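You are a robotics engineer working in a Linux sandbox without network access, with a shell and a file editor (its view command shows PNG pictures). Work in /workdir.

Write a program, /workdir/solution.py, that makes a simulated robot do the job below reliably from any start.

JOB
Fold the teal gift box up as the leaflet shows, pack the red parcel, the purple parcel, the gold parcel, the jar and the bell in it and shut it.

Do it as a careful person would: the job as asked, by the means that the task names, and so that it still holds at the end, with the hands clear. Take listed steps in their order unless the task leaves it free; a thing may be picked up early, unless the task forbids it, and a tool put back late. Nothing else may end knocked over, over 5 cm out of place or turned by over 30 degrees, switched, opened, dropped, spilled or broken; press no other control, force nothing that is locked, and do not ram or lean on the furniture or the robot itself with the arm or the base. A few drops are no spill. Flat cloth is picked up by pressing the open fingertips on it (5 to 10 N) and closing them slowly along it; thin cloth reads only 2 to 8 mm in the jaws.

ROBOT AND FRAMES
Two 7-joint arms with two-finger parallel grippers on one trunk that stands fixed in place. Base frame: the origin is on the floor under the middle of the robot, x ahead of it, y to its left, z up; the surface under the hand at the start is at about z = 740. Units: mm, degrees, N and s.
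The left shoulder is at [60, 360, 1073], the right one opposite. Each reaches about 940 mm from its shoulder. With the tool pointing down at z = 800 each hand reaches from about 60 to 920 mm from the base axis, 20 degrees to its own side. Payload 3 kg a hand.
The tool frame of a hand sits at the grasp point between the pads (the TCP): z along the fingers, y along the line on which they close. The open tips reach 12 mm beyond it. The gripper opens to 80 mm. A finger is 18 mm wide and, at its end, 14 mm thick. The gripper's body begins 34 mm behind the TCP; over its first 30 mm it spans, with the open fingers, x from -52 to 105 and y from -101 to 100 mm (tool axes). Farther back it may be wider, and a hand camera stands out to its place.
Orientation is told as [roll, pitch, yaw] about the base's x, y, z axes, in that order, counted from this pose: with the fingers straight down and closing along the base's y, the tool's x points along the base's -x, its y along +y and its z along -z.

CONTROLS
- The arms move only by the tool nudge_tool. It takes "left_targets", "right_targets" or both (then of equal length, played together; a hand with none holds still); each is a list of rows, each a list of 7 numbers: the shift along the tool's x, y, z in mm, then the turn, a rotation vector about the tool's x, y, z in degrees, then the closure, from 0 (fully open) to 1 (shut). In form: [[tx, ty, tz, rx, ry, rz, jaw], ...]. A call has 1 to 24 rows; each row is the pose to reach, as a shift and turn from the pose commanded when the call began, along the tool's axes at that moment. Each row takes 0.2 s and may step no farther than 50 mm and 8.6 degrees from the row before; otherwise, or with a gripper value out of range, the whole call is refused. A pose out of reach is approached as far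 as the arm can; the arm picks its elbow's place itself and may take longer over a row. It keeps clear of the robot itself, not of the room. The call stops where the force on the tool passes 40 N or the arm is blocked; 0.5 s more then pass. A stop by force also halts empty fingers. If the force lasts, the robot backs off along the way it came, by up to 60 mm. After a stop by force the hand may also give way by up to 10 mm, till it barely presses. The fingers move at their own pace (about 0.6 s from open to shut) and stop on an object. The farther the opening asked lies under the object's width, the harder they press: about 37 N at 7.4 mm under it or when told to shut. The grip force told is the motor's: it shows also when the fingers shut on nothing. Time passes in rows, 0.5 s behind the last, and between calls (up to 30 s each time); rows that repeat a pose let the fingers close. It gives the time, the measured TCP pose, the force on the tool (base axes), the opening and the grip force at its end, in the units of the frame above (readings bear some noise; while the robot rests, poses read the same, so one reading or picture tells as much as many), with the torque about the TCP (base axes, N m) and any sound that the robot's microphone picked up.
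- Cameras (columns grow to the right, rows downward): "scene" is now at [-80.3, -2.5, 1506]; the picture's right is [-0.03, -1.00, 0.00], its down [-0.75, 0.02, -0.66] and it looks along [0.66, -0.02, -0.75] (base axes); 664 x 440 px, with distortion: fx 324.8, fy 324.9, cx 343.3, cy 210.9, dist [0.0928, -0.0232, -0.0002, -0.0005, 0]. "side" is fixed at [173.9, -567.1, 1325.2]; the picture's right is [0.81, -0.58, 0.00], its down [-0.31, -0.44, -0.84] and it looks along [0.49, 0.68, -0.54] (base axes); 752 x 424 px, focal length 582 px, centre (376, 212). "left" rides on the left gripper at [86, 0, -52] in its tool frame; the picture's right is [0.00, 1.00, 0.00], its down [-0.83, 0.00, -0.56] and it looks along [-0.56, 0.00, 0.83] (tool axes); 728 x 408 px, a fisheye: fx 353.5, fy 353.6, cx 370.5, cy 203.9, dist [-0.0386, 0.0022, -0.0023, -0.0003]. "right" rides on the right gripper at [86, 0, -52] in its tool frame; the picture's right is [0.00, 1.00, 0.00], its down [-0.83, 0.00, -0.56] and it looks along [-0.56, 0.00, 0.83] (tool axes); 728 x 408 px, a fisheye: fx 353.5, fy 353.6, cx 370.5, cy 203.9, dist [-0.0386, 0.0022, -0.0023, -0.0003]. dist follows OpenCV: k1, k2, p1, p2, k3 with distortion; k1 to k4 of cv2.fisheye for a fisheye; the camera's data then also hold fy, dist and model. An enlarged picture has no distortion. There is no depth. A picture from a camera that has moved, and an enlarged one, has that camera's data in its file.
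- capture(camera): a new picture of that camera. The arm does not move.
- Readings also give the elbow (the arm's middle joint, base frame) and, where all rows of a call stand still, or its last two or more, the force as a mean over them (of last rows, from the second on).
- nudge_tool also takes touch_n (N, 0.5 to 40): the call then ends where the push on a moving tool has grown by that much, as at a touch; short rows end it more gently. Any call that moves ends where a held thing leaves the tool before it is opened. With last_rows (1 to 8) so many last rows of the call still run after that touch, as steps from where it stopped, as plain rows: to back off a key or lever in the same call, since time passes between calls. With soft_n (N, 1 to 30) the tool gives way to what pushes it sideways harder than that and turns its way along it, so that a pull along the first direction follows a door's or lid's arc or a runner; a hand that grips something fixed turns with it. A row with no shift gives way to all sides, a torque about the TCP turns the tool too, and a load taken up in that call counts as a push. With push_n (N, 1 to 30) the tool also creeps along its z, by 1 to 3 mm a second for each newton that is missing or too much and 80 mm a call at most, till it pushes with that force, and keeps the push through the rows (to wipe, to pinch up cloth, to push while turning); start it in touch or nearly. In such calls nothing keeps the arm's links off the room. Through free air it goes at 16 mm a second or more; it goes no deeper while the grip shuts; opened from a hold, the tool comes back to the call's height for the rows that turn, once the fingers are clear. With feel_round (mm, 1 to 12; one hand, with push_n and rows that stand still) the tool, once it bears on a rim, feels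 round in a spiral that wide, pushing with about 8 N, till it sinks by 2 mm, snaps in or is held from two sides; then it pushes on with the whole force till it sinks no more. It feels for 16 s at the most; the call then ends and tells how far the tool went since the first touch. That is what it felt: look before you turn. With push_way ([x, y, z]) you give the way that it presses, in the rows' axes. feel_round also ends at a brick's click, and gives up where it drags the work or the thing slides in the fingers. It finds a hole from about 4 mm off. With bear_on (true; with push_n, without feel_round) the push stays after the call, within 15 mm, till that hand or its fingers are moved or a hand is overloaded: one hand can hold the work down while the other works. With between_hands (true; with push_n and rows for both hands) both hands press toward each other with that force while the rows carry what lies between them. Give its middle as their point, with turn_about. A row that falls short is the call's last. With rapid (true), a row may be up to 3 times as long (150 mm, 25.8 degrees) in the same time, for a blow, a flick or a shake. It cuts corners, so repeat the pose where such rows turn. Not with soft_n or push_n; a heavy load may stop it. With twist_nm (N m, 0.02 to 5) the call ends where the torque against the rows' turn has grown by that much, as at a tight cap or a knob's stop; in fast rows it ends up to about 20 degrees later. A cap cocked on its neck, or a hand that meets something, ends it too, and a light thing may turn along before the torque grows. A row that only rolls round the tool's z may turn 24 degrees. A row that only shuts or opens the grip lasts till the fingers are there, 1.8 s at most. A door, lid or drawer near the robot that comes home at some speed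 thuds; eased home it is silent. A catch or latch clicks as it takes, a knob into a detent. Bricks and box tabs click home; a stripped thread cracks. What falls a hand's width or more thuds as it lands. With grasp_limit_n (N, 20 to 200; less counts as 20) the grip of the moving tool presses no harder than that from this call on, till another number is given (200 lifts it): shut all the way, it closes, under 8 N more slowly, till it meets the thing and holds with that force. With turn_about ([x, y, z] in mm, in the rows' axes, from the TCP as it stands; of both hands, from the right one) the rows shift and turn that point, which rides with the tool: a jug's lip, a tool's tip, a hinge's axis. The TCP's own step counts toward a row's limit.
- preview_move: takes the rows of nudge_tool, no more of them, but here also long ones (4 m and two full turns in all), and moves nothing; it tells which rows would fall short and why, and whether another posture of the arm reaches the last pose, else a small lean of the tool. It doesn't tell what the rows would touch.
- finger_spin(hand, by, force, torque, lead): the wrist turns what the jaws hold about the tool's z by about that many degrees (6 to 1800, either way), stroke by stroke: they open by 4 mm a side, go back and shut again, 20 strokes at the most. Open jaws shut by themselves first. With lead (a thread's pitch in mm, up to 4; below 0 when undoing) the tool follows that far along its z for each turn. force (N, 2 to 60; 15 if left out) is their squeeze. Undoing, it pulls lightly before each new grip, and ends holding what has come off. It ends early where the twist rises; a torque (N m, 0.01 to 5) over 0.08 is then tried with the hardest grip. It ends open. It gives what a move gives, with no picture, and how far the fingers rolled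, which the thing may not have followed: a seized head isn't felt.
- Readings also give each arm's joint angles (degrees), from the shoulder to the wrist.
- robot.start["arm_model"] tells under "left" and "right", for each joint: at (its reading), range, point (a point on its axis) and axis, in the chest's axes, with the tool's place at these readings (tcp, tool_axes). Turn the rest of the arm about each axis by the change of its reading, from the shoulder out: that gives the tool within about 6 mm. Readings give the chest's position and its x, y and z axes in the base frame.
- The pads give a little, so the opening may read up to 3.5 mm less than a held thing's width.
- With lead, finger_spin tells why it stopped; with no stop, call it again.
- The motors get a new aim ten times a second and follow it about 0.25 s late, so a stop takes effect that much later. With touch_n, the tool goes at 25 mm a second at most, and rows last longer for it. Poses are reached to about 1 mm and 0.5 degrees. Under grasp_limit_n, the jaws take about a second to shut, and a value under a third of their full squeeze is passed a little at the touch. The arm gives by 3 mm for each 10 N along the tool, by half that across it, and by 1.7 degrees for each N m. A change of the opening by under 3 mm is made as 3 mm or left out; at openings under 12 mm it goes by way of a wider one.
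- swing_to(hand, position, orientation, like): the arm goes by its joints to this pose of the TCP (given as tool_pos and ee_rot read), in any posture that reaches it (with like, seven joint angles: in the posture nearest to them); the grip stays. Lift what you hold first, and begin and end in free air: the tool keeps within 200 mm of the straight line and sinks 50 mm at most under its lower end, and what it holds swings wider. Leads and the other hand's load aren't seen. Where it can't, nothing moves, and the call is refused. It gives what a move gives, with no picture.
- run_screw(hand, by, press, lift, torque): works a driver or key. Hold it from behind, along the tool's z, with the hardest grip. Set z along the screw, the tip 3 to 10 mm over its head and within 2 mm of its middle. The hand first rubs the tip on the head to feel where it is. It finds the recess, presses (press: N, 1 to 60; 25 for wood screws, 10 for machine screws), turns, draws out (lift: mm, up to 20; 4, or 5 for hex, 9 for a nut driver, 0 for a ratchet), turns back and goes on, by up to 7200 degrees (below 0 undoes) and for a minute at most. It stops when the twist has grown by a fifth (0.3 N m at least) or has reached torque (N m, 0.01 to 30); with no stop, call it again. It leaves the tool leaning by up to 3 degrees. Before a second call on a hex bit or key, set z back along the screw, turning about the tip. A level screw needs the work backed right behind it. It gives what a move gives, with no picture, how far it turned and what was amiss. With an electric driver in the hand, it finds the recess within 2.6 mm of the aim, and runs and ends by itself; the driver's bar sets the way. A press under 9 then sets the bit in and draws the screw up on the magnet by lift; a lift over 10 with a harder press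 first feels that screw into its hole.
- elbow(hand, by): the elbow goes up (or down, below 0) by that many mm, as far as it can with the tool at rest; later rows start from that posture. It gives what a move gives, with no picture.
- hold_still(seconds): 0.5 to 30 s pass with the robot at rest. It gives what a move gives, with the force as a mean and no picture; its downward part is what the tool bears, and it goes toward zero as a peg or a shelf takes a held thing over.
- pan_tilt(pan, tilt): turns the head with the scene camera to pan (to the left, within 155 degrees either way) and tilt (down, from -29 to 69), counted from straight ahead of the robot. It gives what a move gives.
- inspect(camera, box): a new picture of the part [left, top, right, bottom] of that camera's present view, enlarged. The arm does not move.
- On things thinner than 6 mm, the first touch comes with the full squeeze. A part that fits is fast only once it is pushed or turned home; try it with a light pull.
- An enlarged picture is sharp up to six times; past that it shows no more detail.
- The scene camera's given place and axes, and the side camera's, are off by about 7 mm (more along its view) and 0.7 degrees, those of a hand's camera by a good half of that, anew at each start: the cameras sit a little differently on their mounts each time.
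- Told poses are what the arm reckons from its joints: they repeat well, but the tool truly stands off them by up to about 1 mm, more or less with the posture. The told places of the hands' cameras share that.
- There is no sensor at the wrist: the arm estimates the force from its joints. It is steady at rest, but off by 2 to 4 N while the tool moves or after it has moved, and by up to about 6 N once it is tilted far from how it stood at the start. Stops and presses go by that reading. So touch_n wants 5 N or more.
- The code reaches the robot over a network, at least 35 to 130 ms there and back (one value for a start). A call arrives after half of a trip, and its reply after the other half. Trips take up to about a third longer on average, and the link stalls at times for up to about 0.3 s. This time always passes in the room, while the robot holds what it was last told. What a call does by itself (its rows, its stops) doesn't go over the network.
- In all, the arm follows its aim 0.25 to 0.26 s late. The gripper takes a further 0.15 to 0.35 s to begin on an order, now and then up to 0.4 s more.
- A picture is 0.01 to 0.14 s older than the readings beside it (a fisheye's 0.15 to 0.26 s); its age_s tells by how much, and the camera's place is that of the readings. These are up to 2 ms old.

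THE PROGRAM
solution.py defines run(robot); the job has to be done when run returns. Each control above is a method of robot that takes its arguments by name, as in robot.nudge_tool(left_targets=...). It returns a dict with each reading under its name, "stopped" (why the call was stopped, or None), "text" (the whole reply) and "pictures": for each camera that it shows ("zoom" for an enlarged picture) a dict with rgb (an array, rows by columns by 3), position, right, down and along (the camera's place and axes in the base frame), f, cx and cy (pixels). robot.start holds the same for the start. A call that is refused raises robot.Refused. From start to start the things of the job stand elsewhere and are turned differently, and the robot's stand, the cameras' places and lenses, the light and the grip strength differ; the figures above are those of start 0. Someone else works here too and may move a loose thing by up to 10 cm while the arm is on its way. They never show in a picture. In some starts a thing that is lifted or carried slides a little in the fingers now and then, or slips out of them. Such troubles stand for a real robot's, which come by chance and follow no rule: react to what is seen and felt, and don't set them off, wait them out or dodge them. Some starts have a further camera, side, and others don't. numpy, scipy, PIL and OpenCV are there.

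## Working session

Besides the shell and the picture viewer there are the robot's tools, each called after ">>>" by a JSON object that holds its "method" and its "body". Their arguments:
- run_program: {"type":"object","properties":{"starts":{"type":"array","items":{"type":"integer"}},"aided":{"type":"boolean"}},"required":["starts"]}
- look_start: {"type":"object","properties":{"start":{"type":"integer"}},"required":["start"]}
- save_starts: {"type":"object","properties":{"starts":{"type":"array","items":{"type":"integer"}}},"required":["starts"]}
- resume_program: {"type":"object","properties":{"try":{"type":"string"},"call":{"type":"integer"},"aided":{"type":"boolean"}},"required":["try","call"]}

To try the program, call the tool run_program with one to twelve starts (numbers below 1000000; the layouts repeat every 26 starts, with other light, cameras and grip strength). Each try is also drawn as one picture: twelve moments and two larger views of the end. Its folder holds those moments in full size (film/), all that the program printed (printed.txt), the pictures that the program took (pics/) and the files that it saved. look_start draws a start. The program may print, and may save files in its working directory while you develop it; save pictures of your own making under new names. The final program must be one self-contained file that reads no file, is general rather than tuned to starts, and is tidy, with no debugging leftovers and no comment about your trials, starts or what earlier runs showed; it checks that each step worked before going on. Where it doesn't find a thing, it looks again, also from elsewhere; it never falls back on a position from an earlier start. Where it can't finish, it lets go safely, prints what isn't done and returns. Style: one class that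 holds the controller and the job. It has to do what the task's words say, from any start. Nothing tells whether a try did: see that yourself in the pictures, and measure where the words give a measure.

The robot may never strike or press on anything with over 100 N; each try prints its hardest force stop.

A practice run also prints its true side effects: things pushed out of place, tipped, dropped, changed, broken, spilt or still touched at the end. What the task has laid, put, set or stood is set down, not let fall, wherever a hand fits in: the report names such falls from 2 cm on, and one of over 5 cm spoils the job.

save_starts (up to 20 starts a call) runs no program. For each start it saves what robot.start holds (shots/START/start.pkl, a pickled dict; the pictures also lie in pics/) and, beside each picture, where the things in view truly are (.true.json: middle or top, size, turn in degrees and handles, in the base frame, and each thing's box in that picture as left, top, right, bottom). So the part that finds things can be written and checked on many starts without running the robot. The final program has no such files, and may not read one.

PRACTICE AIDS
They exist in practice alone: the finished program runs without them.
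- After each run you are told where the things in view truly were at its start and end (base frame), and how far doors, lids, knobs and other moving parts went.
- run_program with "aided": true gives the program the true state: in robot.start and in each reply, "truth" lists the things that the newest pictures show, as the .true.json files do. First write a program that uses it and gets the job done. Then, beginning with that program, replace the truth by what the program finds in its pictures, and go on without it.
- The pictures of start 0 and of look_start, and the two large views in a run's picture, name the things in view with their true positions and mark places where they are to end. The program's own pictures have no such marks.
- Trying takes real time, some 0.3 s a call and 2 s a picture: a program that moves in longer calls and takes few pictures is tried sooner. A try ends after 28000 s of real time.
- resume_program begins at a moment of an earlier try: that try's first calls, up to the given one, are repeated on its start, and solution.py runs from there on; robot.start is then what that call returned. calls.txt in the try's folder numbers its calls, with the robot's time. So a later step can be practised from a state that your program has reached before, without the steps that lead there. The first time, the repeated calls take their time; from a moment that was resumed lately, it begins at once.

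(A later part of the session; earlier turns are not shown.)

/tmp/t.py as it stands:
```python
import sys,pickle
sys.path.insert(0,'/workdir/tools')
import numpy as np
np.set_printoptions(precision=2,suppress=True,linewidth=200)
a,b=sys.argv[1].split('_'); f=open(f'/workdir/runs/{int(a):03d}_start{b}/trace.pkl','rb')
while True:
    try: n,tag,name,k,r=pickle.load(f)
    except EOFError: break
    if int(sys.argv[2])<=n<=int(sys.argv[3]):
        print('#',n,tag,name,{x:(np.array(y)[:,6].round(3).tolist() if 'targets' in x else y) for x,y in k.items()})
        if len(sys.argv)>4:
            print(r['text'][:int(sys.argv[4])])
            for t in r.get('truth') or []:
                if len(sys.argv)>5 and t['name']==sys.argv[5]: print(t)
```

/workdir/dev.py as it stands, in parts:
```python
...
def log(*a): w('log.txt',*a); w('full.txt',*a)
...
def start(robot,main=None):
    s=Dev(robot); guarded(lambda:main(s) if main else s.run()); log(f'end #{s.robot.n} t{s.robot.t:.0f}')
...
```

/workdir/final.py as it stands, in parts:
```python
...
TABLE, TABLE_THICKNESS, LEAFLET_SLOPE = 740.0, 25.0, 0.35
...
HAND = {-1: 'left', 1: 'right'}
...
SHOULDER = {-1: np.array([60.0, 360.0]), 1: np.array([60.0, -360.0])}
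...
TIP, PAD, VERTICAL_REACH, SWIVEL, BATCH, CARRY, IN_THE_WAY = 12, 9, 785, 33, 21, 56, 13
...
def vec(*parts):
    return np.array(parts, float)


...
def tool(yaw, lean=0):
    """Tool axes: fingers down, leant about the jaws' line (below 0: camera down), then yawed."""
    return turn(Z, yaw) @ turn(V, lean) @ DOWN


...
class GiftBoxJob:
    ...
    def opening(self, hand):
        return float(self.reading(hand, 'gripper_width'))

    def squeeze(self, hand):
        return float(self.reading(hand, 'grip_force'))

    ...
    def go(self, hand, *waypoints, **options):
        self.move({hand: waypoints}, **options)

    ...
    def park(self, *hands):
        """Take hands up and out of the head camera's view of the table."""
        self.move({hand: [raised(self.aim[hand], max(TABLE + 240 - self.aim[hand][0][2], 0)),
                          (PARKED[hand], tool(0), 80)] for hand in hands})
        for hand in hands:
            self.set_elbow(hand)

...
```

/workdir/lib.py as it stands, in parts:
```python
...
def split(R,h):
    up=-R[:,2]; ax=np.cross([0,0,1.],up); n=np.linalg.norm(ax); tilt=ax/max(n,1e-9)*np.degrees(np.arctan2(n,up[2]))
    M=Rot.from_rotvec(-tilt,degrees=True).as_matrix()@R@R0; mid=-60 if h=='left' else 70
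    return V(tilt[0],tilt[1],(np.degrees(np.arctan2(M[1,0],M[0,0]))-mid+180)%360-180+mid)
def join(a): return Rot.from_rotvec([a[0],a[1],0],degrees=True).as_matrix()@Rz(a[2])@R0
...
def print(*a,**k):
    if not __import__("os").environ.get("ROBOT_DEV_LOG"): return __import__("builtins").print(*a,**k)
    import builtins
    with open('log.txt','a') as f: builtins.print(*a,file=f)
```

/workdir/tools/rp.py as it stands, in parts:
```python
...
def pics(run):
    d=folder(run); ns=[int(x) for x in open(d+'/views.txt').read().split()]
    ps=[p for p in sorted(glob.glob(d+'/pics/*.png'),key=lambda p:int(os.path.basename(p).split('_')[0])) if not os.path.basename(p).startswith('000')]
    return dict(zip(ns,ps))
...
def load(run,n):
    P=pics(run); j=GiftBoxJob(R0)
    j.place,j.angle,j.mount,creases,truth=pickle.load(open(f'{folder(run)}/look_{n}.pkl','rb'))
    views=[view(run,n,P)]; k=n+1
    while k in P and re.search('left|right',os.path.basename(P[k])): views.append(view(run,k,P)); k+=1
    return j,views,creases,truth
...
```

>>> {"method": "run_program", "body": {"starts": [21,38,72], "aided": true}}

```text
start 21: the program ran to its end; ended at 368 s after 256 calls; force stops 0; side effects: wish parcel red broken; wish parcel gold broken; picture: runs/079_start21/film.png
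truly, at the start (base frame, mm): teal gift box middle [656.0, 169.0, 741.0], turned -29.0 degrees; red parcel middle [548.0, -86.0, 757.0], turned 163.0 degrees; teal gift box inside top [657.0, 171.0, 743.0], turned -29.0 degrees; purple parcel middle [646.0, -215.0, 757.0], turned -10.0 degrees; gold parcel middle [792.0, -71.0, 757.0], turned -147.0 degrees; jar middle [526.0, -219.0, 756.0], turned -113.0 degrees; bell middle [684.0, -89.0, 757.0], turned 24.0 degrees; teal gift box left side middle [530.0, 238.0, 741.0], turned to 0.0 degrees (shut 90.0, open 0.0); teal gift box left back ear middle [576.0, 323.0, 741.0], turned to 0.0 degrees (shut 90.0, open 0.0); teal gift box left front ear middle [482.0, 151.0, 741.0], turned to -0.0 degrees (shut 90.0, open 0.0); teal gift box back wall middle [703.0, 254.0, 741.0], turned to -0.0 degrees (shut 90.0, open 0.0); teal gift box front wall middle [610.0, 84.0, 741.0], turned to -0.0 degrees (shut 90.0, open 0.0); teal gift box left lid wing middle [630.0, 401.0, 741.0], turned to 0.0 degrees (shut 90.0, open 0.0); teal gift box wall top middle [597.0, 62.0, 741.0], turned to -0.0 degrees (shut 90.0, open 0.0); teal gift box inner wall middle [585.0, 39.0, 741.0], turned to 0.0 degrees (shut 90.0, open 0.0); teal gift box lid middle [747.0, 334.0, 741.0], turned to 0.0 degrees (shut 90.0, open 0.0)
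truly, at the end (base frame, mm): teal gift box middle [656.0, 169.0, 741.0], turned -29.0 degrees; red parcel middle [548.0, -86.0, 757.0], turned 163.0 degrees; teal gift box inside top [657.0, 171.0, 743.0], turned -29.0 degrees; purple parcel middle [645.0, -215.0, 757.0], turned -10.0 degrees; gold parcel middle [792.0, -71.0, 757.0], turned -147.0 degrees; jar middle [526.0, -219.0, 756.0], turned -113.0 degrees; bell middle [684.0, -89.0, 757.0], turned 24.0 degrees; teal gift box right front ear middle [735.0, 13.0, 741.0], turned to -0.0 degrees (shut 90.0, open 0.0); teal gift box right side middle [783.0, 100.0, 741.0], turned to 0.0 degrees (shut 90.0, open 0.0); wish box leaflet middle [1004.0, 42.0, 873.0], turned -89.0 degrees; teal gift box inner wall middle [585.0, 39.0, 741.0], turned to 0.0 degrees (shut 90.0, open 0.0); teal gift box wall top middle [597.0, 62.0, 741.0], turned to -0.0 degrees (shut 90.0, open 0.0); teal gift box front wall middle [610.0, 84.0, 741.0], turned to -0.0 degrees (shut 90.0, open 0.0); rattle middle [523.0, 665.0, 780.0], turned -90.0 degrees; teal gift box right back ear middle [829.0, 184.0, 741.0], turned to 0.0 degrees (shut 90.0, open 0.0); red saddle middle [648.0, -345.0, 760.0], turned -5.0 degrees
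truly, parts that move: teal gift box left side turns from 90 (shut) to 0 (open) degrees: 0 at the start, 0 to 0 on the way, 0 at the end; teal gift box left back ear turns from 90 (shut) to 0 (open) degrees: 0 at the start, 0 to 0 on the way, 0 at the end; teal gift box left front ear turns from 90 (shut) to 0 (open) degrees: -0 at the start, -0 to -0 on the way, -0 at the end; teal gift box back wall turns from 90 (shut) to 0 (open) degrees: -0 at the start, -0 to -0 on the way, -0 at the end; teal gift box front wall turns from 90 (shut) to 0 (open) degrees: -0 at the start, -0 to -0 on the way, -0 at the end; teal gift box left lid wing turns from 90 (shut) to 0 (open) degrees: 0 at the start, 0 to 0 on the way, 0 at the end; teal gift box wall top turns from 90 (shut) to 0 (open) degrees: -0 at the start, -0 to -0 on the way, -0 at the end; teal gift box inner wall turns from 90 (shut) to 0 (open) degrees: 0 at the start, 0 to 0 on the way, 0 at the end

start 38: the program ran to its end; ended at 759 s after 489 calls; force stops 0; side effects: none; picture: runs/079_start38/film.png
truly, at the start (base frame, mm): teal gift box middle [601.0, 323.0, 741.0], turned 14.0 degrees; red parcel middle [496.0, 24.0, 757.0], turned -20.0 degrees; teal gift box inside top [601.0, 324.0, 743.0], turned 14.0 degrees; purple parcel middle [595.0, -87.0, 757.0], turned -45.0 degrees; gold parcel middle [774.0, 47.0, 757.0], turned -115.0 degrees; jar middle [817.0, -78.0, 756.0], turned 142.0 degrees; bell middle [698.0, -48.0, 757.0], turned -92.0 degrees; red saddle middle [598.0, -245.0, 760.0], turned -5.0 degrees; yellow seat middle [503.0, -245.0, 751.0], turned 3.0 degrees; teal gift box left side middle [462.0, 288.0, 741.0], turned to 0.0 degrees (shut 90.0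, open 0.0); red wheel with axle middle [598.0, -370.0, 768.0], turned -69.0 degrees; teal gift box left front ear middle [486.0, 192.0, 741.0], turned to -0.0 degrees (shut 90.0, open 0.0); teal gift box left back ear middle [439.0, 381.0, 741.0], turned to 0.0 degrees (shut 90.0, open 0.0); wooden elephant middle [714.0, -351.0, 791.0], turned -86.0 degrees; red wheel with axle middle [518.0, -370.0, 768.0], turned -69.0 degrees; teal gift box front wall middle [625.0, 229.0, 741.0], turned to -0.0 degrees (shut 90.0, open 0.0)
truly, at the end (base frame, mm): teal gift box middle [601.0, 323.0, 741.0], turned 14.0 degrees; red parcel middle [497.0, 24.0, 757.0], turned -20.0 degrees; teal gift box inside top [601.0, 324.0, 743.0], turned 14.0 degrees; purple parcel middle [595.0, -87.0, 757.0], turned -45.0 degrees; gold parcel middle [774.0, 47.0, 757.0], turned -115.0 degrees; jar middle [817.0, -78.0, 756.0], turned 142.0 degrees; bell middle [698.0, -48.0, 757.0], turned -92.0 degrees; red saddle middle [598.0, -245.0, 760.0], turned -5.0 degrees; yellow seat middle [503.0, -245.0, 751.0], turned 3.0 degrees; red wheel with axle middle [598.0, -370.0, 768.0], turned -69.0 degrees; red wheel with axle middle [518.0, -370.0, 768.0], turned -69.0 degrees; wooden elephant middle [714.0, -351.0, 791.0], turned -86.0 degrees; teal gift box inner wall middle [637.0, 179.0, 741.0], turned to 0.0 degrees (shut 90.0, open 0.0); teal gift box lid flap middle [535.0, 590.0, 741.0], turned to 0.0 degrees (shut 90.0, open 0.0); teal gift box lid middle [556.0, 505.0, 741.0], turned to 0.0 degrees (shut 90.0, open 0.0); teal gift box left lid wing middle [425.0, 476.0, 741.0], turned to 0.0 degrees (shut 90.0, open 0.0)
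truly, parts that move: teal gift box left side turns from 90 (shut) to 0 (open) degrees: 0 at the start, 0 to 0 on the way, 0 at the end; teal gift box left front ear turns from 90 (shut) to 0 (open) degrees: -0 at the start, -0 to -0 on the way, -0 at the end; teal gift box left back ear turns from 90 (shut) to 0 (open) degrees: 0 at the start, 0 to 0 on the way, 0 at the end; teal gift box front wall turns from 90 (shut) to 0 (open) degrees: -0 at the start, -0 to -0 on the way, -0 at the end; teal gift box lid flap turns from 90 (shut) to 0 (open) degrees: 0 at the start, 0 to 0 on the way, 0 at the end; teal gift box lid turns from 90 (shut) to 0 (open) degrees: 0 at the start, 0 to 0 on the way, 0 at the end; teal gift box left lid wing turns from 90 (shut) to 0 (open) degrees: 0 at the start, 0 to 0 on the way, 0 at the end; teal gift box back wall turns from 90 (shut) to 0 (open) degrees: -0 at the start, -0 to -0 on the way, -0 at the end

start 72: the program ran to its end; ended at 797 s after 488 calls; force stops 0; side effects: none; picture: runs/079_start72/film.png
truly, at the start (base frame, mm): teal gift box middle [716.0, 222.0, 741.0], turned -1.0 degrees; red parcel middle [679.0, -84.0, 757.0], turned -72.0 degrees; teal gift box inside top [716.0, 223.0, 743.0], turned -1.0 degrees; purple parcel middle [697.0, -227.0, 757.0], turned -68.0 degrees; gold parcel middle [885.0, -185.0, 757.0], turned 151.0 degrees; jar middle [613.0, -191.0, 756.0], turned 149.0 degrees; bell middle [778.0, -214.0, 757.0], turned -80.0 degrees; yellow seat middle [653.0, -345.0, 751.0], turned 3.0 degrees; red wheel with axle middle [668.0, -470.0, 768.0], turned -69.0 degrees; red saddle middle [748.0, -345.0, 760.0], turned -5.0 degrees; teal gift box left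 side middle [572.0, 224.0, 741.0], turned to 0.0 degrees (shut 90.0, open 0.0); teal gift box left back ear middle [574.0, 321.0, 741.0], turned to 0.0 degrees (shut 90.0, open 0.0); teal gift box left front ear middle [570.0, 125.0, 741.0], turned to -0.0 degrees (shut 90.0, open 0.0); red wheel with axle middle [748.0, -470.0, 768.0], turned -69.0 degrees; teal gift box left lid wing middle [585.0, 415.0, 741.0], turned to 0.0 degrees (shut 90.0, open 0.0); teal gift box back wall middle [718.0, 319.0, 741.0], turned to -0.0 degrees (shut 90.0, open 0.0)
truly, at the end (base frame, mm): teal gift box middle [716.0, 222.0, 741.0], turned -1.0 degrees; red parcel middle [678.0, -83.0, 757.0], turned -72.0 degrees; teal gift box inside top [716.0, 223.0, 743.0], turned -1.0 degrees; purple parcel middle [697.0, -227.0, 757.0], turned -68.0 degrees; gold parcel middle [885.0, -185.0, 757.0], turned 151.0 degrees; jar middle [613.0, -191.0, 756.0], turned 149.0 degrees; bell middle [778.0, -214.0, 757.0], turned -80.0 degrees; red saddle middle [748.0, -345.0, 760.0], turned -5.0 degrees; yellow seat middle [653.0, -345.0, 751.0], turned 3.0 degrees; red wheel with axle middle [668.0, -470.0, 768.0], turned -69.0 degrees; red wheel with axle middle [748.0, -470.0, 768.0], turned -69.0 degrees; wooden elephant middle [864.0, -452.0, 791.0], turned -86.0 degrees; rattle middle [623.0, 665.0, 780.0], turned -90.0 degrees; teal gift box inner wall middle [713.0, 74.0, 741.0], turned to 0.0 degrees (shut 90.0, open 0.0); teal gift box left lid wing middle [585.0, 415.0, 741.0], turned to 0.0 degrees (shut 90.0, open 0.0); teal gift box wall top middle [713.0, 99.0, 741.0], turned to -0.0 degrees (shut 90.0, open 0.0)
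truly, parts that move: teal gift box left side turns from 90 (shut) to 0 (open) degrees: 0 at the start, 0 to 0 on the way, 0 at the end; teal gift box left back ear turns from 90 (shut) to 0 (open) degrees: 0 at the start, 0 to 0 on the way, 0 at the end; teal gift box left front ear turns from 90 (shut) to 0 (open) degrees: -0 at the start, -0 to -0 on the way, -0 at the end; teal gift box left lid wing turns from 90 (shut) to 0 (open) degrees: 0 at the start, 0 to 0 on the way, 0 at the end; teal gift box back wall turns from 90 (shut) to 0 (open) degrees: -0 at the start, -0 to -0 on the way, -0 at the end; teal gift box lid flap turns from 90 (shut) to 0 (open) degrees: 0 at the start, 0 to 0 on the way, 0 at the end; teal gift box lid turns from 90 (shut) to 0 (open) degrees: 0 at the start, 0 to 0 on the way, 0 at the end; teal gift box inner wall turns from 90 (shut) to 0 (open) degrees: 0 at the start, 0 to 0 on the way, 0 at the end
```

```bash
cd /workdir; for s in 21 38 72; do cut -c1-300 runs/079_start$s/log.txt; done
```

```text
  #6 - STOP stopped in row 4 (right hand): the held thing left the tool; the commanded pose is now the measured one
red parcel (53.1, 50.1, 47.0) {} 1 47.3/0 47.3/0x1
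purple parcel (52.6, 49.55, 46.5) {} 120 47.6/10 47.6/9x50 47.8/9x39 47.8/8x13 47.6/10x13 47.6/8x3 47.8/10x2
  #254 - STOP stopped in row 2 (right hand): the held thing left the tool; the commanded pose is now the measured one
gold parcel (47,) {'grasp_limit_n': 20} 2 46.7/0 48.2/8x1 46.7/0x1
end #256 t368
red parcel (53.1, 50.1, 47.0) {} 120 48.2/10 48.2/10x62 48.2/9x53 48.5/6x2 48.4/8x1 48.3/9x1 48.5/7x1
purple parcel (52.6, 49.55, 46.5) {} 120 48.2/9 48.2/9x48 48.0/13x31 48.0/12x18 48.2/10x11 48.0/14x4 48.1/10x2 48.3/9x2 48.3/8x1 48.2/11x1 48.2/8x1 48.1/11x1
gold parcel far
end #489 t759
red parcel (53.1, 50.1, 47.0) {} 120 48.4/6 48.4/7x81 48.4/6x35 48.4/8x2 48.6/6x1 48.6/7x1
purple parcel (52.6, 49.55, 46.5) {} 120 48.4/7 48.4/7x108 48.4/8x7 48.4/6x4 48.4/9x1
gold parcel far
end #488 t797
```

```bash
cd /workdir; cat > /tmp/seq.py <<'EOF'
import sys,pickle
a,b=sys.argv[1].split('_'); f=open(f'/workdir/runs/{int(a):03d}_start{b}/trace.pkl','rb'); out=[]; t=0
while True:
    try: n,tag,name,k,r=pickle.load(f)
    except EOFError: break
    if int(sys.argv[2])<=n<=int(sys.argv[3]) and name=='nudge_tool' and k.get('right_targets'):
        out.append(f"{80*(1-k['right_targets'][-1][6]):.1f}>{r['right_gripper_width']}/{r['right_grip_force']:.0f}({r['time_s']-t:.1f})")
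    t=r.get('time_s',t)
print(' '.join(out))
EOF
python /tmp/seq.py 79_21 4 34; python /tmp/seq.py 79_21 249 256;  python /tmp/seq.py 79_38 246 270; python /tmp/seq.py 79_38 5 20;
```

```text
56.0>56.0/0(5.5) 47.0>42.2/19(1.7) 47.0>47.3/0(0.8) 70.0>70.3/0(2.1) 56.0>56.3/0(3.8) 46.5>47.8/9(2.2) 56.0>55.7/0(1.7) 46.5>47.6/9(2.0) 56.0>55.6/0(1.2) 46.5>47.8/9(1.8) 56.0>55.7/0(1.5) 46.5>47.8/9(1.6) 56.0>55.7/0(1.0) 46.5>47.8/9(1.3) 56.0>55.7/0(1.2) 46.5>47.6/9(1.6) 56.0>55.6/0(1.2) 46.5>47.6/9(1.6) 56.0>55.6/0(1.2) 46.5>47.6/9(1.8) 56.0>55.6/0(1.1) 46.5>47.6/9(1.6) 56.0>55.6/0(1.2) 46.5>47.8/9(1.5) 56.0>55.7/0(1.0) 46.5>47.8/8(2.1) 56.0>55.7/0(1.5) 46.5>47.6/9(1.5) 56.0>55.6/0(1.2) 46.5>47.6/10(1.8)
56.0>55.6/0(1.2) 70.0>69.6/0(2.0) 56.0>55.6/0(4.0) 47.0>48.2/8(2.1) 56.0>56.3/0(1.5) 47.0>45.5/5(1.9) 47.0>46.7/0(0.8) 70.0>69.7/0(2.2)
56.0>56.2/0(1.1) 70.0>70.2/0(2.3) 56.0>56.2/0(3.7) 46.5>48.2/10(2.1) 56.0>56.2/0(1.2) 46.5>48.2/9(2.0) 56.0>56.2/0(1.6) 46.5>48.0/13(1.4) 56.0>56.0/0(1.3) 46.5>48.0/12(1.6) 56.0>56.0/0(1.2) 46.5>48.1/10(1.9) 56.0>56.1/0(1.0) 46.5>48.2/10(2.2) 56.0>56.2/0(1.3) 46.5>48.0/14(1.4) 56.0>56.0/0(1.6) 46.5>48.1/10(1.8) 56.0>56.1/0(1.3) 46.5>48.2/10(2.2) 56.0>56.2/0(1.7) 46.5>48.2/10(2.2) 56.0>56.2/0(1.6) 46.5>48.2/9(2.3) 56.0>56.2/0(1.2)
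56.0>56.0/0(5.6) 56.0>56.0/0(0.8) 47.0>48.5/6(1.9) 56.0>55.5/0(1.2) 47.0>48.4/8(1.5) 56.0>56.4/0(1.2) 47.0>48.2/9(1.7) 56.0>56.2/0(1.1) 47.0>48.2/9(1.4) 56.0>56.2/0(1.0) 47.0>48.3/9(1.7) 56.0>56.2/0(1.4) 47.0>48.2/10(1.9) 56.0>56.2/0(1.2) 47.0>48.2/10(1.7) 56.0>56.2/0(1.0)
```

```bash
cd /workdir; cat > solution.py <<'EOF'
import sys; sys.path.insert(0,'/workdir')
from dev import *
from collections import Counter
def main(s):
    s.park(*HAND); s.robot.capture(camera='scene')
    T=dict(s.robot.truth)
    def series(name,plan,count,**opt):
        c=T[name]['centre']; R=tool((T[name]['yaw']+90)%180-90)
        P=lambda o,h=19:(vec(c[0],c[1],TABLE+h+TIP),R,o)
        s.go(1,P(70,150),P(70,60),P(70))
        out=[]
        for i in range(count):
            o=''
            for w in plan:
                s.go(1,P(w),P(w),P(w),**opt); o+=f'{s.opening(1):.1f}/{s.squeeze(1):.0f} ' if w<51 else ''
            out.append(o)
            if s.squeeze(1)<1.5: break
        log(name,plan,opt,len(out),'| '.join(out[:12]),'...',out[-1])
        s.go(1,P(70),P(70),P(70,150))
    series('red parcel',(56,52.7,49.6,46.5),20)
    series('purple parcel',(55,51.9,48.8,45.8),20)
    series('gold parcel',(57,53.7,50.6,47.5),20)
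def run(robot): start(robot,main)
EOF
```

```text
(no output)
```

>>> {"method": "run_program", "body": {"starts": [21], "aided": true}}

```text
start 21: the program ran to its end; ended at 134 s after 94 calls; force stops 1, the hardest at 40 N; side effects: wish parcel red broken; wish parcel gold is still touched; picture: runs/080_start21/film.png
truly, at the start (base frame, mm): teal gift box middle [656.0, 169.0, 741.0], turned -29.0 degrees; red parcel middle [548.0, -86.0, 757.0], turned 163.0 degrees; teal gift box inside top [657.0, 171.0, 743.0], turned -29.0 degrees; purple parcel middle [646.0, -215.0, 757.0], turned -10.0 degrees; gold parcel middle [792.0, -71.0, 757.0], turned -147.0 degrees; jar middle [526.0, -219.0, 756.0], turned -113.0 degrees; bell middle [684.0, -89.0, 757.0], turned 24.0 degrees; teal gift box left side middle [530.0, 238.0, 741.0], turned to 0.0 degrees (shut 90.0, open 0.0); teal gift box left back ear middle [576.0, 323.0, 741.0], turned to 0.0 degrees (shut 90.0, open 0.0); teal gift box left front ear middle [482.0, 151.0, 741.0], turned to -0.0 degrees (shut 90.0, open 0.0); teal gift box back wall middle [703.0, 254.0, 741.0], turned to -0.0 degrees (shut 90.0, open 0.0); teal gift box front wall middle [610.0, 84.0, 741.0], turned to -0.0 degrees (shut 90.0, open 0.0); teal gift box left lid wing middle [630.0, 401.0, 741.0], turned to 0.0 degrees (shut 90.0, open 0.0); teal gift box wall top middle [597.0, 62.0, 741.0], turned to -0.0 degrees (shut 90.0, open 0.0); teal gift box inner wall middle [585.0, 39.0, 741.0], turned to 0.0 degrees (shut 90.0, open 0.0); teal gift box lid middle [747.0, 334.0, 741.0], turned to 0.0 degrees (shut 90.0, open 0.0)
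truly, at the end (base frame, mm): teal gift box middle [656.0, 169.0, 741.0], turned -29.0 degrees; red parcel middle [548.0, -85.0, 757.0], turned 163.0 degrees; teal gift box inside top [657.0, 171.0, 743.0], turned -29.0 degrees; purple parcel middle [646.0, -215.0, 757.0], turned -10.0 degrees; gold parcel middle [792.0, -134.0, 757.0], turned -142.0 degrees; jar middle [526.0, -219.0, 756.0], turned -113.0 degrees; bell middle [684.0, -89.0, 757.0], turned 24.0 degrees; teal gift box right front ear middle [735.0, 13.0, 741.0], turned to -0.0 degrees (shut 90.0, open 0.0); teal gift box right side middle [783.0, 100.0, 741.0], turned to 0.0 degrees (shut 90.0, open 0.0); wish box leaflet middle [1004.0, 42.0, 873.0], turned -89.0 degrees; teal gift box inner wall middle [585.0, 39.0, 741.0], turned to 0.0 degrees (shut 90.0, open 0.0); teal gift box wall top middle [597.0, 62.0, 741.0], turned to -0.0 degrees (shut 90.0, open 0.0); teal gift box front wall middle [610.0, 84.0, 741.0], turned to -0.0 degrees (shut 90.0, open 0.0); teal gift box right back ear middle [829.0, 184.0, 741.0], turned to 0.0 degrees (shut 90.0, open 0.0); rattle middle [523.0, 665.0, 780.0], turned -90.0 degrees; red saddle middle [648.0, -345.0, 760.0], turned -5.0 degrees
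truly, parts that move: teal gift box left side turns from 90 (shut) to 0 (open) degrees: 0 at the start, 0 to 0 on the way, 0 at the end; teal gift box left back ear turns from 90 (shut) to 0 (open) degrees: 0 at the start, 0 to 0 on the way, 0 at the end; teal gift box left front ear turns from 90 (shut) to 0 (open) degrees: -0 at the start, -0 to -0 on the way, -0 at the end; teal gift box back wall turns from 90 (shut) to 0 (open) degrees: -0 at the start, -0 to -0 on the way, -0 at the end; teal gift box front wall turns from 90 (shut) to 0 (open) degrees: -0 at the start, -0 to -0 on the way, -0 at the end; teal gift box left lid wing turns from 90 (shut) to 0 (open) degrees: 0 at the start, 0 to 0 on the way, 0 at the end; teal gift box wall top turns from 90 (shut) to 0 (open) degrees: -0 at the start, -0 to -0 on the way, -0 at the end; teal gift box inner wall turns from 90 (shut) to 0 (open) degrees: 0 at the start, 0 to 0 on the way, 0 at the end
EXCEPTION ^^^^^^^^^^^^^^^^^^^^^^^^^^^^^^^^^^^^^^^^^^^^^
  File "/workdir/final.py", line 60, in check
    raise RuntimeError(trouble)
RuntimeError: stopped in row 11 (right hand): the force on the tool passed its limit at 40 N (the readings are from after the stop); the commanded pose is now the measured one
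```

```bash
cd /workdir; cut -c1-400 runs/080_start21/log.txt
```

```text
  #9 - STOP stopped in row 3 (right hand): the held thing left the tool; the commanded pose is now the measured one
red parcel (56, 52.7, 49.6, 46.5) {} 1 50.0/1 46.2/0  ... 50.0/1 46.2/0 
purple parcel (55, 51.9, 48.8, 45.8) {} 20 48.5/7 47.3/12 | 48.7/1 47.3/12 | 48.7/1 47.3/12 | 49.3/0 47.3/12 | 49.3/0 47.3/12 | 49.2/0 47.3/12 | 49.3/0 47.5/9 | 48.8/1 47.2/14 | 49.2/0 47.3/9 | 49.3/0 47.3/9 | 49.3/0 47.3/9 | 49.3/0 47.0/12  ... 49.1/0 47.0/10 
  #94 - STOP stopped in row 11 (right hand): the force on the tool passed its limit at 40 N (the readings are from after the stop); the commanded pose is
ain else s.run()); log(f'end #{s.robot.n} t{s.robot.t:.0f}')
                                 ~~~~^^^
  File "solution.py", line 22, in main
    series('gold parcel',(57,53.7,50.6,47.5),20)
    ~~~~~~^^^^^^^^^^^^^^^^^^^^^^^^^^^^^^^^^^^^^^
  File "solution.py", line 10, in series
    s.go(1,P(70,150),P(70,60),P(70))
    ~~~~^^^^^^^^^^^^^^^^^^^^^^^^^^^^
  File "/workdir/final.py", line 551, in go
    self.move({hand: waypoints}, **options)
    ~~~~~~~~~^^^^^^^^^^^^^^^^^^^^^^^^^^^^^^
  File "/workdir/final.py", line 543, in move
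    check('left the tool' in stop and not holding, stop)
    ~~~~~^^^^^^^^^^^^^^^^^^^^^^^^^^^^^^^^^^^^^^^^^^^^^^^
  File "/workdir/final.py", line 60, in check
    raise RuntimeError(trouble)
RuntimeError: stopped in row 11 (right hand): the force on the tool passed its limit at 40 N (the readings are from after the stop); the commanded pose is now the measured one

end #94 t134
```

```bash
cd /workdir; cat > solution.py <<'EOF'
import sys; sys.path.insert(0,'/workdir')
from dev import *
from collections import Counter
def main(s):
    s.park(*HAND); s.robot.capture(camera='scene')
    def series(name,plan,count,**opt):
        def P(o,h=19):
            t=s.robot.truth[name]; c=t['centre']
            return vec(c[0],c[1],TABLE+h+TIP),tool((t['yaw']+90)%180-90),o
        if np.linalg.norm(P(0)[0][:2]-SHOULDER[1])>795: return
        s.go(1,P(70,150)); s.robot.capture(camera='right'); s.go(1,P(70,52),P(70,52)); s.robot.capture(camera='right'); s.go(1,P(70,52),P(70))
        out=[]
        for i in range(count):
            o=''
            for w in plan:
                s.go(1,P(w),P(w),P(w),**opt); o+=f'{s.opening(1):.1f}/{s.squeeze(1):.0f} ' if w<51 else ''
            out.append(o)
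        log(name,plan,opt,len(out),'| '.join(out))
        s.go(1,P(70),P(70),P(70,150))
    series('red parcel',(56,48.6),25)
    series('purple parcel',(56,48.0),25)
    series('gold parcel',(72,48.3),25)
def run(robot): start(robot,main)
EOF
```

```text
(no output)
```

>>> {"method": "run_program", "body": {"starts": [21,47], "aided": true}}

```text
start 21: the program ran to its end; ended at 259 s after 177 calls; force stops 0; side effects: wish parcel purple broken; wish parcel gold broken; picture: runs/081_start21/film.png
truly, at the start (base frame, mm): teal gift box middle [656.0, 169.0, 741.0], turned -29.0 degrees; red parcel middle [548.0, -86.0, 757.0], turned 163.0 degrees; teal gift box inside top [657.0, 171.0, 743.0], turned -29.0 degrees; purple parcel middle [646.0, -215.0, 757.0], turned -10.0 degrees; gold parcel middle [792.0, -71.0, 757.0], turned -147.0 degrees; jar middle [526.0, -219.0, 756.0], turned -113.0 degrees; bell middle [684.0, -89.0, 757.0], turned 24.0 degrees; teal gift box left side middle [530.0, 238.0, 741.0], turned to 0.0 degrees (shut 90.0, open 0.0); teal gift box left back ear middle [576.0, 323.0, 741.0], turned to 0.0 degrees (shut 90.0, open 0.0); teal gift box left front ear middle [482.0, 151.0, 741.0], turned to -0.0 degrees (shut 90.0, open 0.0); teal gift box back wall middle [703.0, 254.0, 741.0], turned to -0.0 degrees (shut 90.0, open 0.0); teal gift box front wall middle [610.0, 84.0, 741.0], turned to -0.0 degrees (shut 90.0, open 0.0); teal gift box left lid wing middle [630.0, 401.0, 741.0], turned to 0.0 degrees (shut 90.0, open 0.0); teal gift box wall top middle [597.0, 62.0, 741.0], turned to -0.0 degrees (shut 90.0, open 0.0); teal gift box inner wall middle [585.0, 39.0, 741.0], turned to 0.0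 degrees (shut 90.0, open 0.0); teal gift box lid middle [747.0, 334.0, 741.0], turned to 0.0 degrees (shut 90.0, open 0.0)
truly, at the end (base frame, mm): teal gift box middle [656.0, 169.0, 741.0], turned -29.0 degrees; red parcel middle [547.0, -86.0, 757.0], turned 163.0 degrees; teal gift box inside top [657.0, 171.0, 743.0], turned -29.0 degrees; purple parcel middle [646.0, -215.0, 757.0], turned -10.0 degrees; gold parcel middle [792.0, -71.0, 757.0], turned -147.0 degrees; jar middle [526.0, -219.0, 756.0], turned -113.0 degrees; bell middle [684.0, -89.0, 757.0], turned 24.0 degrees; teal gift box right front ear middle [735.0, 13.0, 741.0], turned to -0.0 degrees (shut 90.0, open 0.0); teal gift box right side middle [783.0, 100.0, 741.0], turned to 0.0 degrees (shut 90.0, open 0.0); wish box leaflet middle [1004.0, 42.0, 873.0], turned -89.0 degrees; teal gift box inner wall middle [585.0, 39.0, 741.0], turned to 0.0 degrees (shut 90.0, open 0.0); teal gift box wall top middle [597.0, 62.0, 741.0], turned to -0.0 degrees (shut 90.0, open 0.0); teal gift box front wall middle [610.0, 84.0, 741.0], turned to -0.0 degrees (shut 90.0, open 0.0); rattle middle [523.0, 665.0, 780.0], turned -90.0 degrees; teal gift box right back ear middle [829.0, 184.0, 741.0], turned to 0.0 degrees (shut 90.0, open 0.0); red saddle middle [648.0, -345.0, 760.0], turned -5.0 degrees
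truly, parts that move: teal gift box left side turns from 90 (shut) to 0 (open) degrees: 0 at the start, 0 to 0 on the way, 0 at the end; teal gift box left back ear turns from 90 (shut) to 0 (open) degrees: 0 at the start, 0 to 0 on the way, 0 at the end; teal gift box left front ear turns from 90 (shut) to 0 (open) degrees: -0 at the start, -0 to -0 on the way, -0 at the end; teal gift box back wall turns from 90 (shut) to 0 (open) degrees: -0 at the start, -0 to -0 on the way, -0 at the end; teal gift box front wall turns from 90 (shut) to 0 (open) degrees: -0 at the start, -0 to -0 on the way, -0 at the end; teal gift box left lid wing turns from 90 (shut) to 0 (open) degrees: 0 at the start, 0 to 0 on the way, 0 at the end; teal gift box wall top turns from 90 (shut) to 0 (open) degrees: -0 at the start, -0 to -0 on the way, -0 at the end; teal gift box inner wall turns from 90 (shut) to 0 (open) degrees: 0 at the start, 0 to 0 on the way, 0 at the end

start 47: the program ran to its end; ended at 259 s after 172 calls; force stops 0; side effects: wish parcel red broken; picture: runs/081_start47/film.png
truly, at the start (base frame, mm): teal gift box middle [656.0, 169.0, 741.0], turned -29.0 degrees; red parcel middle [548.0, -86.0, 757.0], turned 163.0 degrees; teal gift box inside top [657.0, 171.0, 743.0], turned -29.0 degrees; purple parcel middle [646.0, -215.0, 757.0], turned -10.0 degrees; gold parcel middle [792.0, -71.0, 757.0], turned -147.0 degrees; jar middle [526.0, -219.0, 756.0], turned -113.0 degrees; bell middle [685.0, -89.0, 757.0], turned 24.0 degrees; yellow seat middle [553.0, -345.0, 751.0], turned 3.0 degrees; red saddle middle [648.0, -345.0, 760.0], turned -5.0 degrees; red wheel with axle middle [568.0, -470.0, 768.0], turned -69.0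 degrees; red wheel with axle middle [648.0, -470.0, 768.0], turned -69.0 degrees; teal gift box left side middle [530.0, 238.0, 741.0], turned to 0.0 degrees (shut 90.0, open 0.0); teal gift box front wall middle [610.0, 84.0, 741.0], turned to -0.0 degrees (shut 90.0, open 0.0); teal gift box left front ear middle [482.0, 151.0, 741.0], turned to -0.0 degrees (shut 90.0, open 0.0); wooden elephant middle [764.0, -451.0, 791.0], turned -86.0 degrees; teal gift box wall top middle [597.0, 62.0, 741.0], turned to -0.0 degrees (shut 90.0, open 0.0)
truly, at the end (base frame, mm): teal gift box middle [656.0, 169.0, 741.0], turned -29.0 degrees; red parcel middle [548.0, -85.0, 757.0], turned 163.0 degrees; teal gift box inside top [657.0, 171.0, 743.0], turned -29.0 degrees; purple parcel middle [649.0, -191.0, 757.0], turned -10.0 degrees; gold parcel middle [789.0, -67.0, 757.0], turned -147.0 degrees; jar middle [526.0, -219.0, 756.0], turned -113.0 degrees; bell middle [685.0, -89.0, 757.0], turned 24.0 degrees; teal gift box right front ear middle [735.0, 13.0, 741.0], turned to -0.0 degrees (shut 90.0, open 0.0); teal gift box right side middle [783.0, 100.0, 741.0], turned to 0.0 degrees (shut 90.0, open 0.0); wish box leaflet middle [1004.0, 42.0, 873.0], turned -89.0 degrees; teal gift box inner wall middle [585.0, 39.0, 741.0], turned to 0.0 degrees (shut 90.0, open 0.0); teal gift box wall top middle [597.0, 62.0, 741.0], turned to -0.0 degrees (shut 90.0, open 0.0); teal gift box front wall middle [610.0, 84.0, 741.0], turned to -0.0 degrees (shut 90.0, open 0.0); rattle middle [523.0, 665.0, 780.0], turned -90.0 degrees; teal gift box right back ear middle [829.0, 185.0, 741.0], turned to 0.0 degrees (shut 90.0, open 0.0); red saddle middle [648.0, -345.0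, 760.0], turned -5.0 degrees
truly, parts that move: teal gift box left side turns from 90 (shut) to 0 (open) degrees: 0 at the start, 0 to 0 on the way, 0 at the end; teal gift box front wall turns from 90 (shut) to 0 (open) degrees: -0 at the start, -0 to -0 on the way, -0 at the end; teal gift box left front ear turns from 90 (shut) to 0 (open) degrees: -0 at the start, -0 to -0 on the way, -0 at the end; teal gift box wall top turns from 90 (shut) to 0 (open) degrees: -0 at the start, -0 to -0 on the way, -0 at the end; teal gift box left lid wing turns from 90 (shut) to 0 (open) degrees: 0 at the start, 0 to 0 on the way, 0 at the end; teal gift box left back ear turns from 90 (shut) to 0 (open) degrees: 0 at the start, 0 to 0 on the way, 0 at the end; teal gift box inner wall turns from 90 (shut) to 0 (open) degrees: 0 at the start, 0 to 0 on the way, 0 at the end; teal gift box right front ear turns from 90 (shut) to 0 (open) degrees: -0 at the start, -0 to -0 on the way, -0 at the end
```

```bash
cd /workdir; cut -c1-400 runs/081_start*/log.txt
```

```text
  #31 - STOP stopped in row 3 (right hand): the held thing left the tool; the commanded pose is now the measured one
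  #36 - STOP stopped in row 3 (right hand): the held thing left the tool; the commanded pose is now the measured one
  #49 - STOP stopped in row 2 (right hand): the held thing left the tool; the commanded pose is now the measured one
red parcel (56, 48.6) {} 25 48.5/7 | 49.1/2 | 48.5/6 | 48.5/6 | 49.1/2 | 48.5/6 | 49.3/3 | 49.2/3 | 49.1/3 | 49.0/3 | 48.5/6 | 49.1/2 | 48.5/6 | 49.3/4 | 49.1/3 | 48.5/7 | 49.3/3 | 49.0/4 | 48.5/7 | 49.3/3 | 49.1/2 | 48.4/7 | 49.1/3 | 48.5/7 | 49.1/3 
  #70 - STOP stopped in row 3 (right hand): the held thing left the tool; the commanded pose is now the measured one
purple parcel (56, 48.0) {} 25 48.4/0 | 48.4/0 | 48.4/0 | 48.4/0 | 48.4/0 | 48.4/0 | 48.4/0 | 48.4/0 | 48.4/0 | 48.4/0 | 48.4/0 | 48.4/0 | 48.4/0 | 48.4/0 | 48.4/0 | 48.4/0 | 48.4/0 | 48.4/0 | 48.4/0 | 48.4/0 | 48.4/0 | 48.4/0 | 48.4/0 | 48.4/0 | 48.4/0 
  #127 - STOP stopped in row 2 (right hand): the held thing left the tool; the commanded pose is now the measured one
gold parcel (72, 48.3) {} 25 48.2/0 | 48.2/0 | 48.2/0 | 48.2/0 | 48.2/0 | 48.2/0 | 48.2/0 | 48.2/0 | 48.2/0 | 48.2/0 | 48.2/0 | 48.2/0 | 48.2/0 | 48.2/0 | 48.2/0 | 48.2/0 | 48.2/0 | 48.2/0 | 48.2/0 | 48.2/0 | 48.2/0 | 48.2/0 | 48.2/0 | 48.2/0 | 48.2/0 
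end #177 t258
red parcel (56, 48.6) {} 25 48.5/0 | 48.5/0 | 48.5/0 | 48.5/0 | 48.5/0 | 48.5/0 | 48.5/0 | 48.5/0 | 48.5/0 | 48.5/0 | 48.5/0 | 48.5/0 | 48.5/0 | 48.5/0 | 48.5/0 | 48.5/0 | 48.5/0 | 48.5/0 | 48.5/0 | 48.5/0 | 48.5/0 | 48.5/0 | 48.5/0 | 48.5/0 | 48.5/0 
purple parcel (56, 48.0) {} 25 49.2/2 | 49.2/3 | 49.2/3 | 49.2/3 | 49.2/3 | 49.2/3 | 49.2/3 | 49.2/3 | 49.2/4 | 49.2/3 | 49.2/3 | 49.2/2 | 49.2/2 | 49.2/2 | 49.2/2 | 49.2/3 | 49.6/3 | 49.6/3 | 48.8/4 | 48.8/4 | 49.2/2 | 49.2/2 | 49.2/3 | 49.2/3 | 49.2/2 
gold parcel (72, 48.3) {} 25 49.2/3 | 49.2/2 | 49.2/3 | 49.2/3 | 49.2/3 | 49.2/4 | 49.2/4 | 49.2/3 | 49.2/3 | 49.2/3 | 49.2/3 | 49.2/3 | 49.2/3 | 49.2/3 | 49.2/3 | 49.6/4 | 49.2/3 | 49.6/3 | 49.6/3 | 49.6/3 | 50.0/2 | 48.8/4 | 49.2/3 | 49.6/4 | 49.2/4 
end #172 t259
```

```bash
cd /workdir; python /tmp/seq.py 81_21 8 52; echo;  python /tmp/seq.py 81_21 66 74; echo; python /tmp/seq.py 81_21 122 130; echo; python /tmp/seq.py 81_47 5 14; echo; python /tmp/seq.py 81_47 62 80; python /tmp/t.py 81_21 31 31 3000 | tail -3;  python /tmp/t.py 81_21 70 70 3000 | tail -3; ls runs/081_start21/pics
```

```text
70.0>70.0/0(1.0) 56.0>56.0/0(1.6) 48.6>48.5/7(1.8) 56.0>56.5/0(1.4) 48.6>49.1/2(1.3) 56.0>56.2/0(1.4) 48.6>48.5/6(1.4) 56.0>55.4/0(1.6) 48.6>48.5/6(1.5) 56.0>56.5/0(1.4) 48.6>49.1/2(1.6) 56.0>56.2/0(1.6) 48.6>48.5/6(1.7) 56.0>55.4/0(2.0) 48.6>49.3/3(1.6) 56.0>56.4/0(1.5) 48.6>49.2/3(1.6) 56.0>56.3/0(1.6) 48.6>49.1/3(1.6) 56.0>56.2/0(1.5) 48.6>49.0/3(1.6) 56.0>56.0/0(1.6) 48.6>48.5/7(1.6) 48.6>48.5/6(0.7) 56.0>56.5/0(1.2) 48.6>49.1/2(1.4) 56.0>56.2/0(1.6) 48.6>48.5/7(1.2) 48.6>48.5/6(0.8) 56.0>56.5/0(1.5) 48.6>49.3/4(1.6) 56.0>56.4/0(1.4) 48.6>49.1/3(1.6) 56.0>56.2/0(1.3) 48.6>48.5/7(1.8) 56.0>56.5/0(1.6) 48.6>49.3/3(1.6) 56.0>56.3/0(1.5) 48.6>49.0/4(1.6) 56.0>56.0/0(1.6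) 48.6>48.5/7(1.1) 48.6>48.5/7(0.9) 56.0>56.5/0(1.4) 48.6>49.3/3(1.4)

70.0>70.1/0(1.5) 70.0>70.1/0(1.2) 56.0>56.2/0(1.5) 48.0>48.4/0(1.2) 48.0>48.4/0(0.8) 56.0>56.4/0(1.6) 48.0>48.4/0(1.3) 56.0>56.4/0(1.6)

70.0>70.4/0(1.4) 70.0>70.4/0(1.2) 72.0>70.4/0(1.2) 48.3>43.0/18(1.3) 48.3>48.2/0(0.9) 72.0>72.2/0(1.6) 48.3>48.2/0(1.6)

70.0>69.9/0(3.4) 70.0>69.9/0(1.5) 70.0>69.9/0(1.4) 56.0>55.9/0(1.7) 48.6>48.5/0(1.9) 56.0>56.2/0(1.2) 48.6>48.5/0(1.6) 56.0>56.2/0(1.7)

70.0>70.3/0(1.6) 70.0>70.3/0(1.1) 56.0>56.2/0(1.6) 48.0>49.2/2(1.4) 56.0>56.2/0(1.3) 48.0>49.2/3(1.6) 56.0>56.2/0(1.2) 48.0>49.2/3(1.6) 56.0>56.2/0(1.3) 48.0>49.2/3(1.6) 56.0>56.2/0(1.3) 48.0>49.2/3(1.4) 56.0>56.2/0(1.5) 48.0>49.2/3(1.6) 56.0>56.2/0(1.5) 48.0>49.2/3(1.4) 56.0>56.2/0(1.4)
chest axes: [[1.0, 0.0, 0.0], [0.0, 1.0, 0.0], [0.0, 0.0, 1.0]]
head pan, tilt: [2.0, 45.8]
stopped in row 3 (right hand): the held thing left the tool; the commanded pose is now the measured one
chest axes: [[1.0, 0.0, 0.0], [0.0, 1.0, 0.0], [0.0, 0.0, 1.0]]
head pan, tilt: [2.0, 45.8]
stopped in row 3 (right hand): the held thing left the tool; the commanded pose is now the measured one
000_left.json
000_left.png
000_right.json
000_right.png
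000_scene.json
000_scene.png
000_side.json
000_side.png
005_scene.json
005_scene.png
007_right.json
007_right.png
009_right.json
009_right.png
081_right.json
081_right.png
083_right.json
083_right.png
149_right.json
149_right.png
151_right.json
151_right.png
```

```bash
cd /workdir; ls runs/081_start21/film runs/077_start21/film | head -40; python - <<'EOF'
import cv2,numpy as np,glob
import sys; sys.path.insert(0,'/workdir/tools')
from rp import *
P=pics('77_21')
ims=[cv2.imread(P[n]) for n in (314,316,329,331)]
ims=[i[60:408,150:600] for i in ims]
cv2.imwrite('/workdir/view/a.png',np.vstack([np.hstack(ims[:2]),np.hstack(ims[2:])]))
EOF
```

```text
runs/077_start21/film:
00_0s.png
01_40s.png
02_112s.png
03_180s.png
04_287s.png
05_405s.png
06_523s.png
07_563s.png
08_603s.png
09_642s.png
10_703s.png
11_741s.png

runs/081_start21/film:
00_0s.png
01_11s.png
02_35s.png
03_52s.png
04_70s.png
05_88s.png
06_110s.png
07_131s.png
08_155s.png
09_183s.png
10_228s.png
11_259s.png
```

View /workdir/view/a.png

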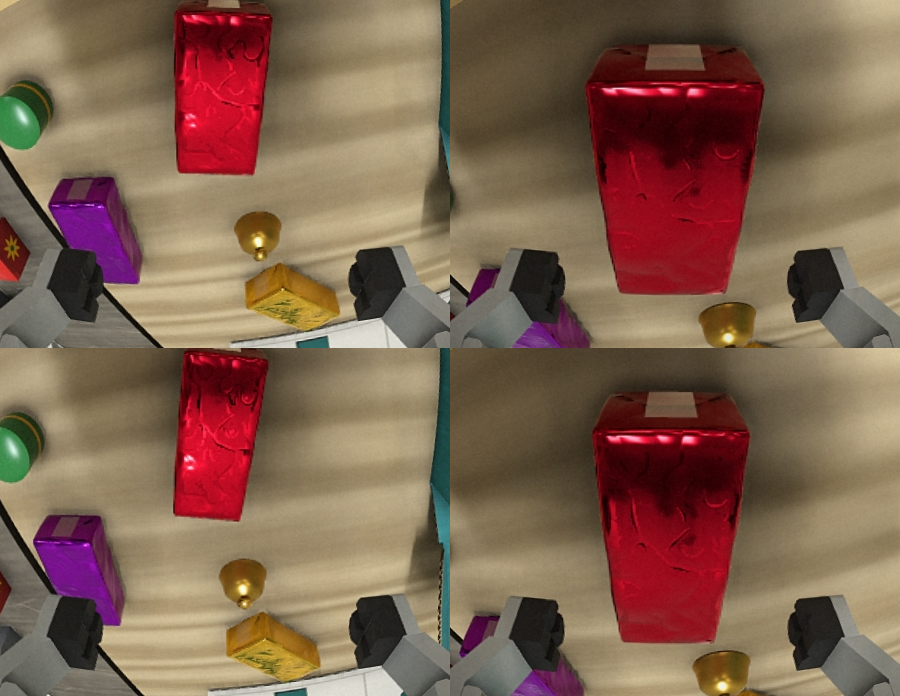

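```bash
cd /workdir; cat > solution.py <<'EOF'
import sys; sys.path.insert(0,'/workdir')
from dev import *
def main(s):
    s.park(*HAND); s.robot.capture(camera='scene'); rng=np.random.default_rng(1)
    def series(name,plan,count,**opt):
        def P(o,h=19,d=0,a=0):
            t=s.robot.truth[name]; c=t['centre']; R=tool((t['yaw']+90)%180-90+a)
            return vec(c[0],c[1],TABLE+h+TIP)+d*R[:,1],R,o
        if np.linalg.norm(P(0)[0][:2]-SHOULDER[1])>800: return
        s.go(1,P(70,150)); s.robot.capture(camera='right'); s.go(1,P(70,52),P(70,52)); s.robot.capture(camera='right'); s.go(1,P(70,52),P(70))
        out=[]
        for i in range(count):
            o=''; d=rng.uniform(-2,2); a=rng.uniform(-2,2); p=P(0,19,d,a)[:2]
            for w in plan:
                s.go(1,(*p,w),(*p,w),**opt); o+=f'{s.opening(1):.1f}/{s.squeeze(1):.0f} ' if w<49 or s.squeeze(1)>1.5 else ''
            out.append(o)
            if len(out)>1 and all(x.endswith('/0 ') for x in out[-2:]): break
        log(name,plan,opt,len(out),'| '.join(out))
        s.go(1,P(70),P(70),P(70,150))
    series('red parcel',(60.8,57.7,54.6,51.5,48.4),20)
    series('purple parcel',(59.8,56.7,53.6,50.5,47.4),20)
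    series('gold parcel',(58,48.4),20)
def run(robot): start(robot,main)
EOF
```

```text
(no output)
```

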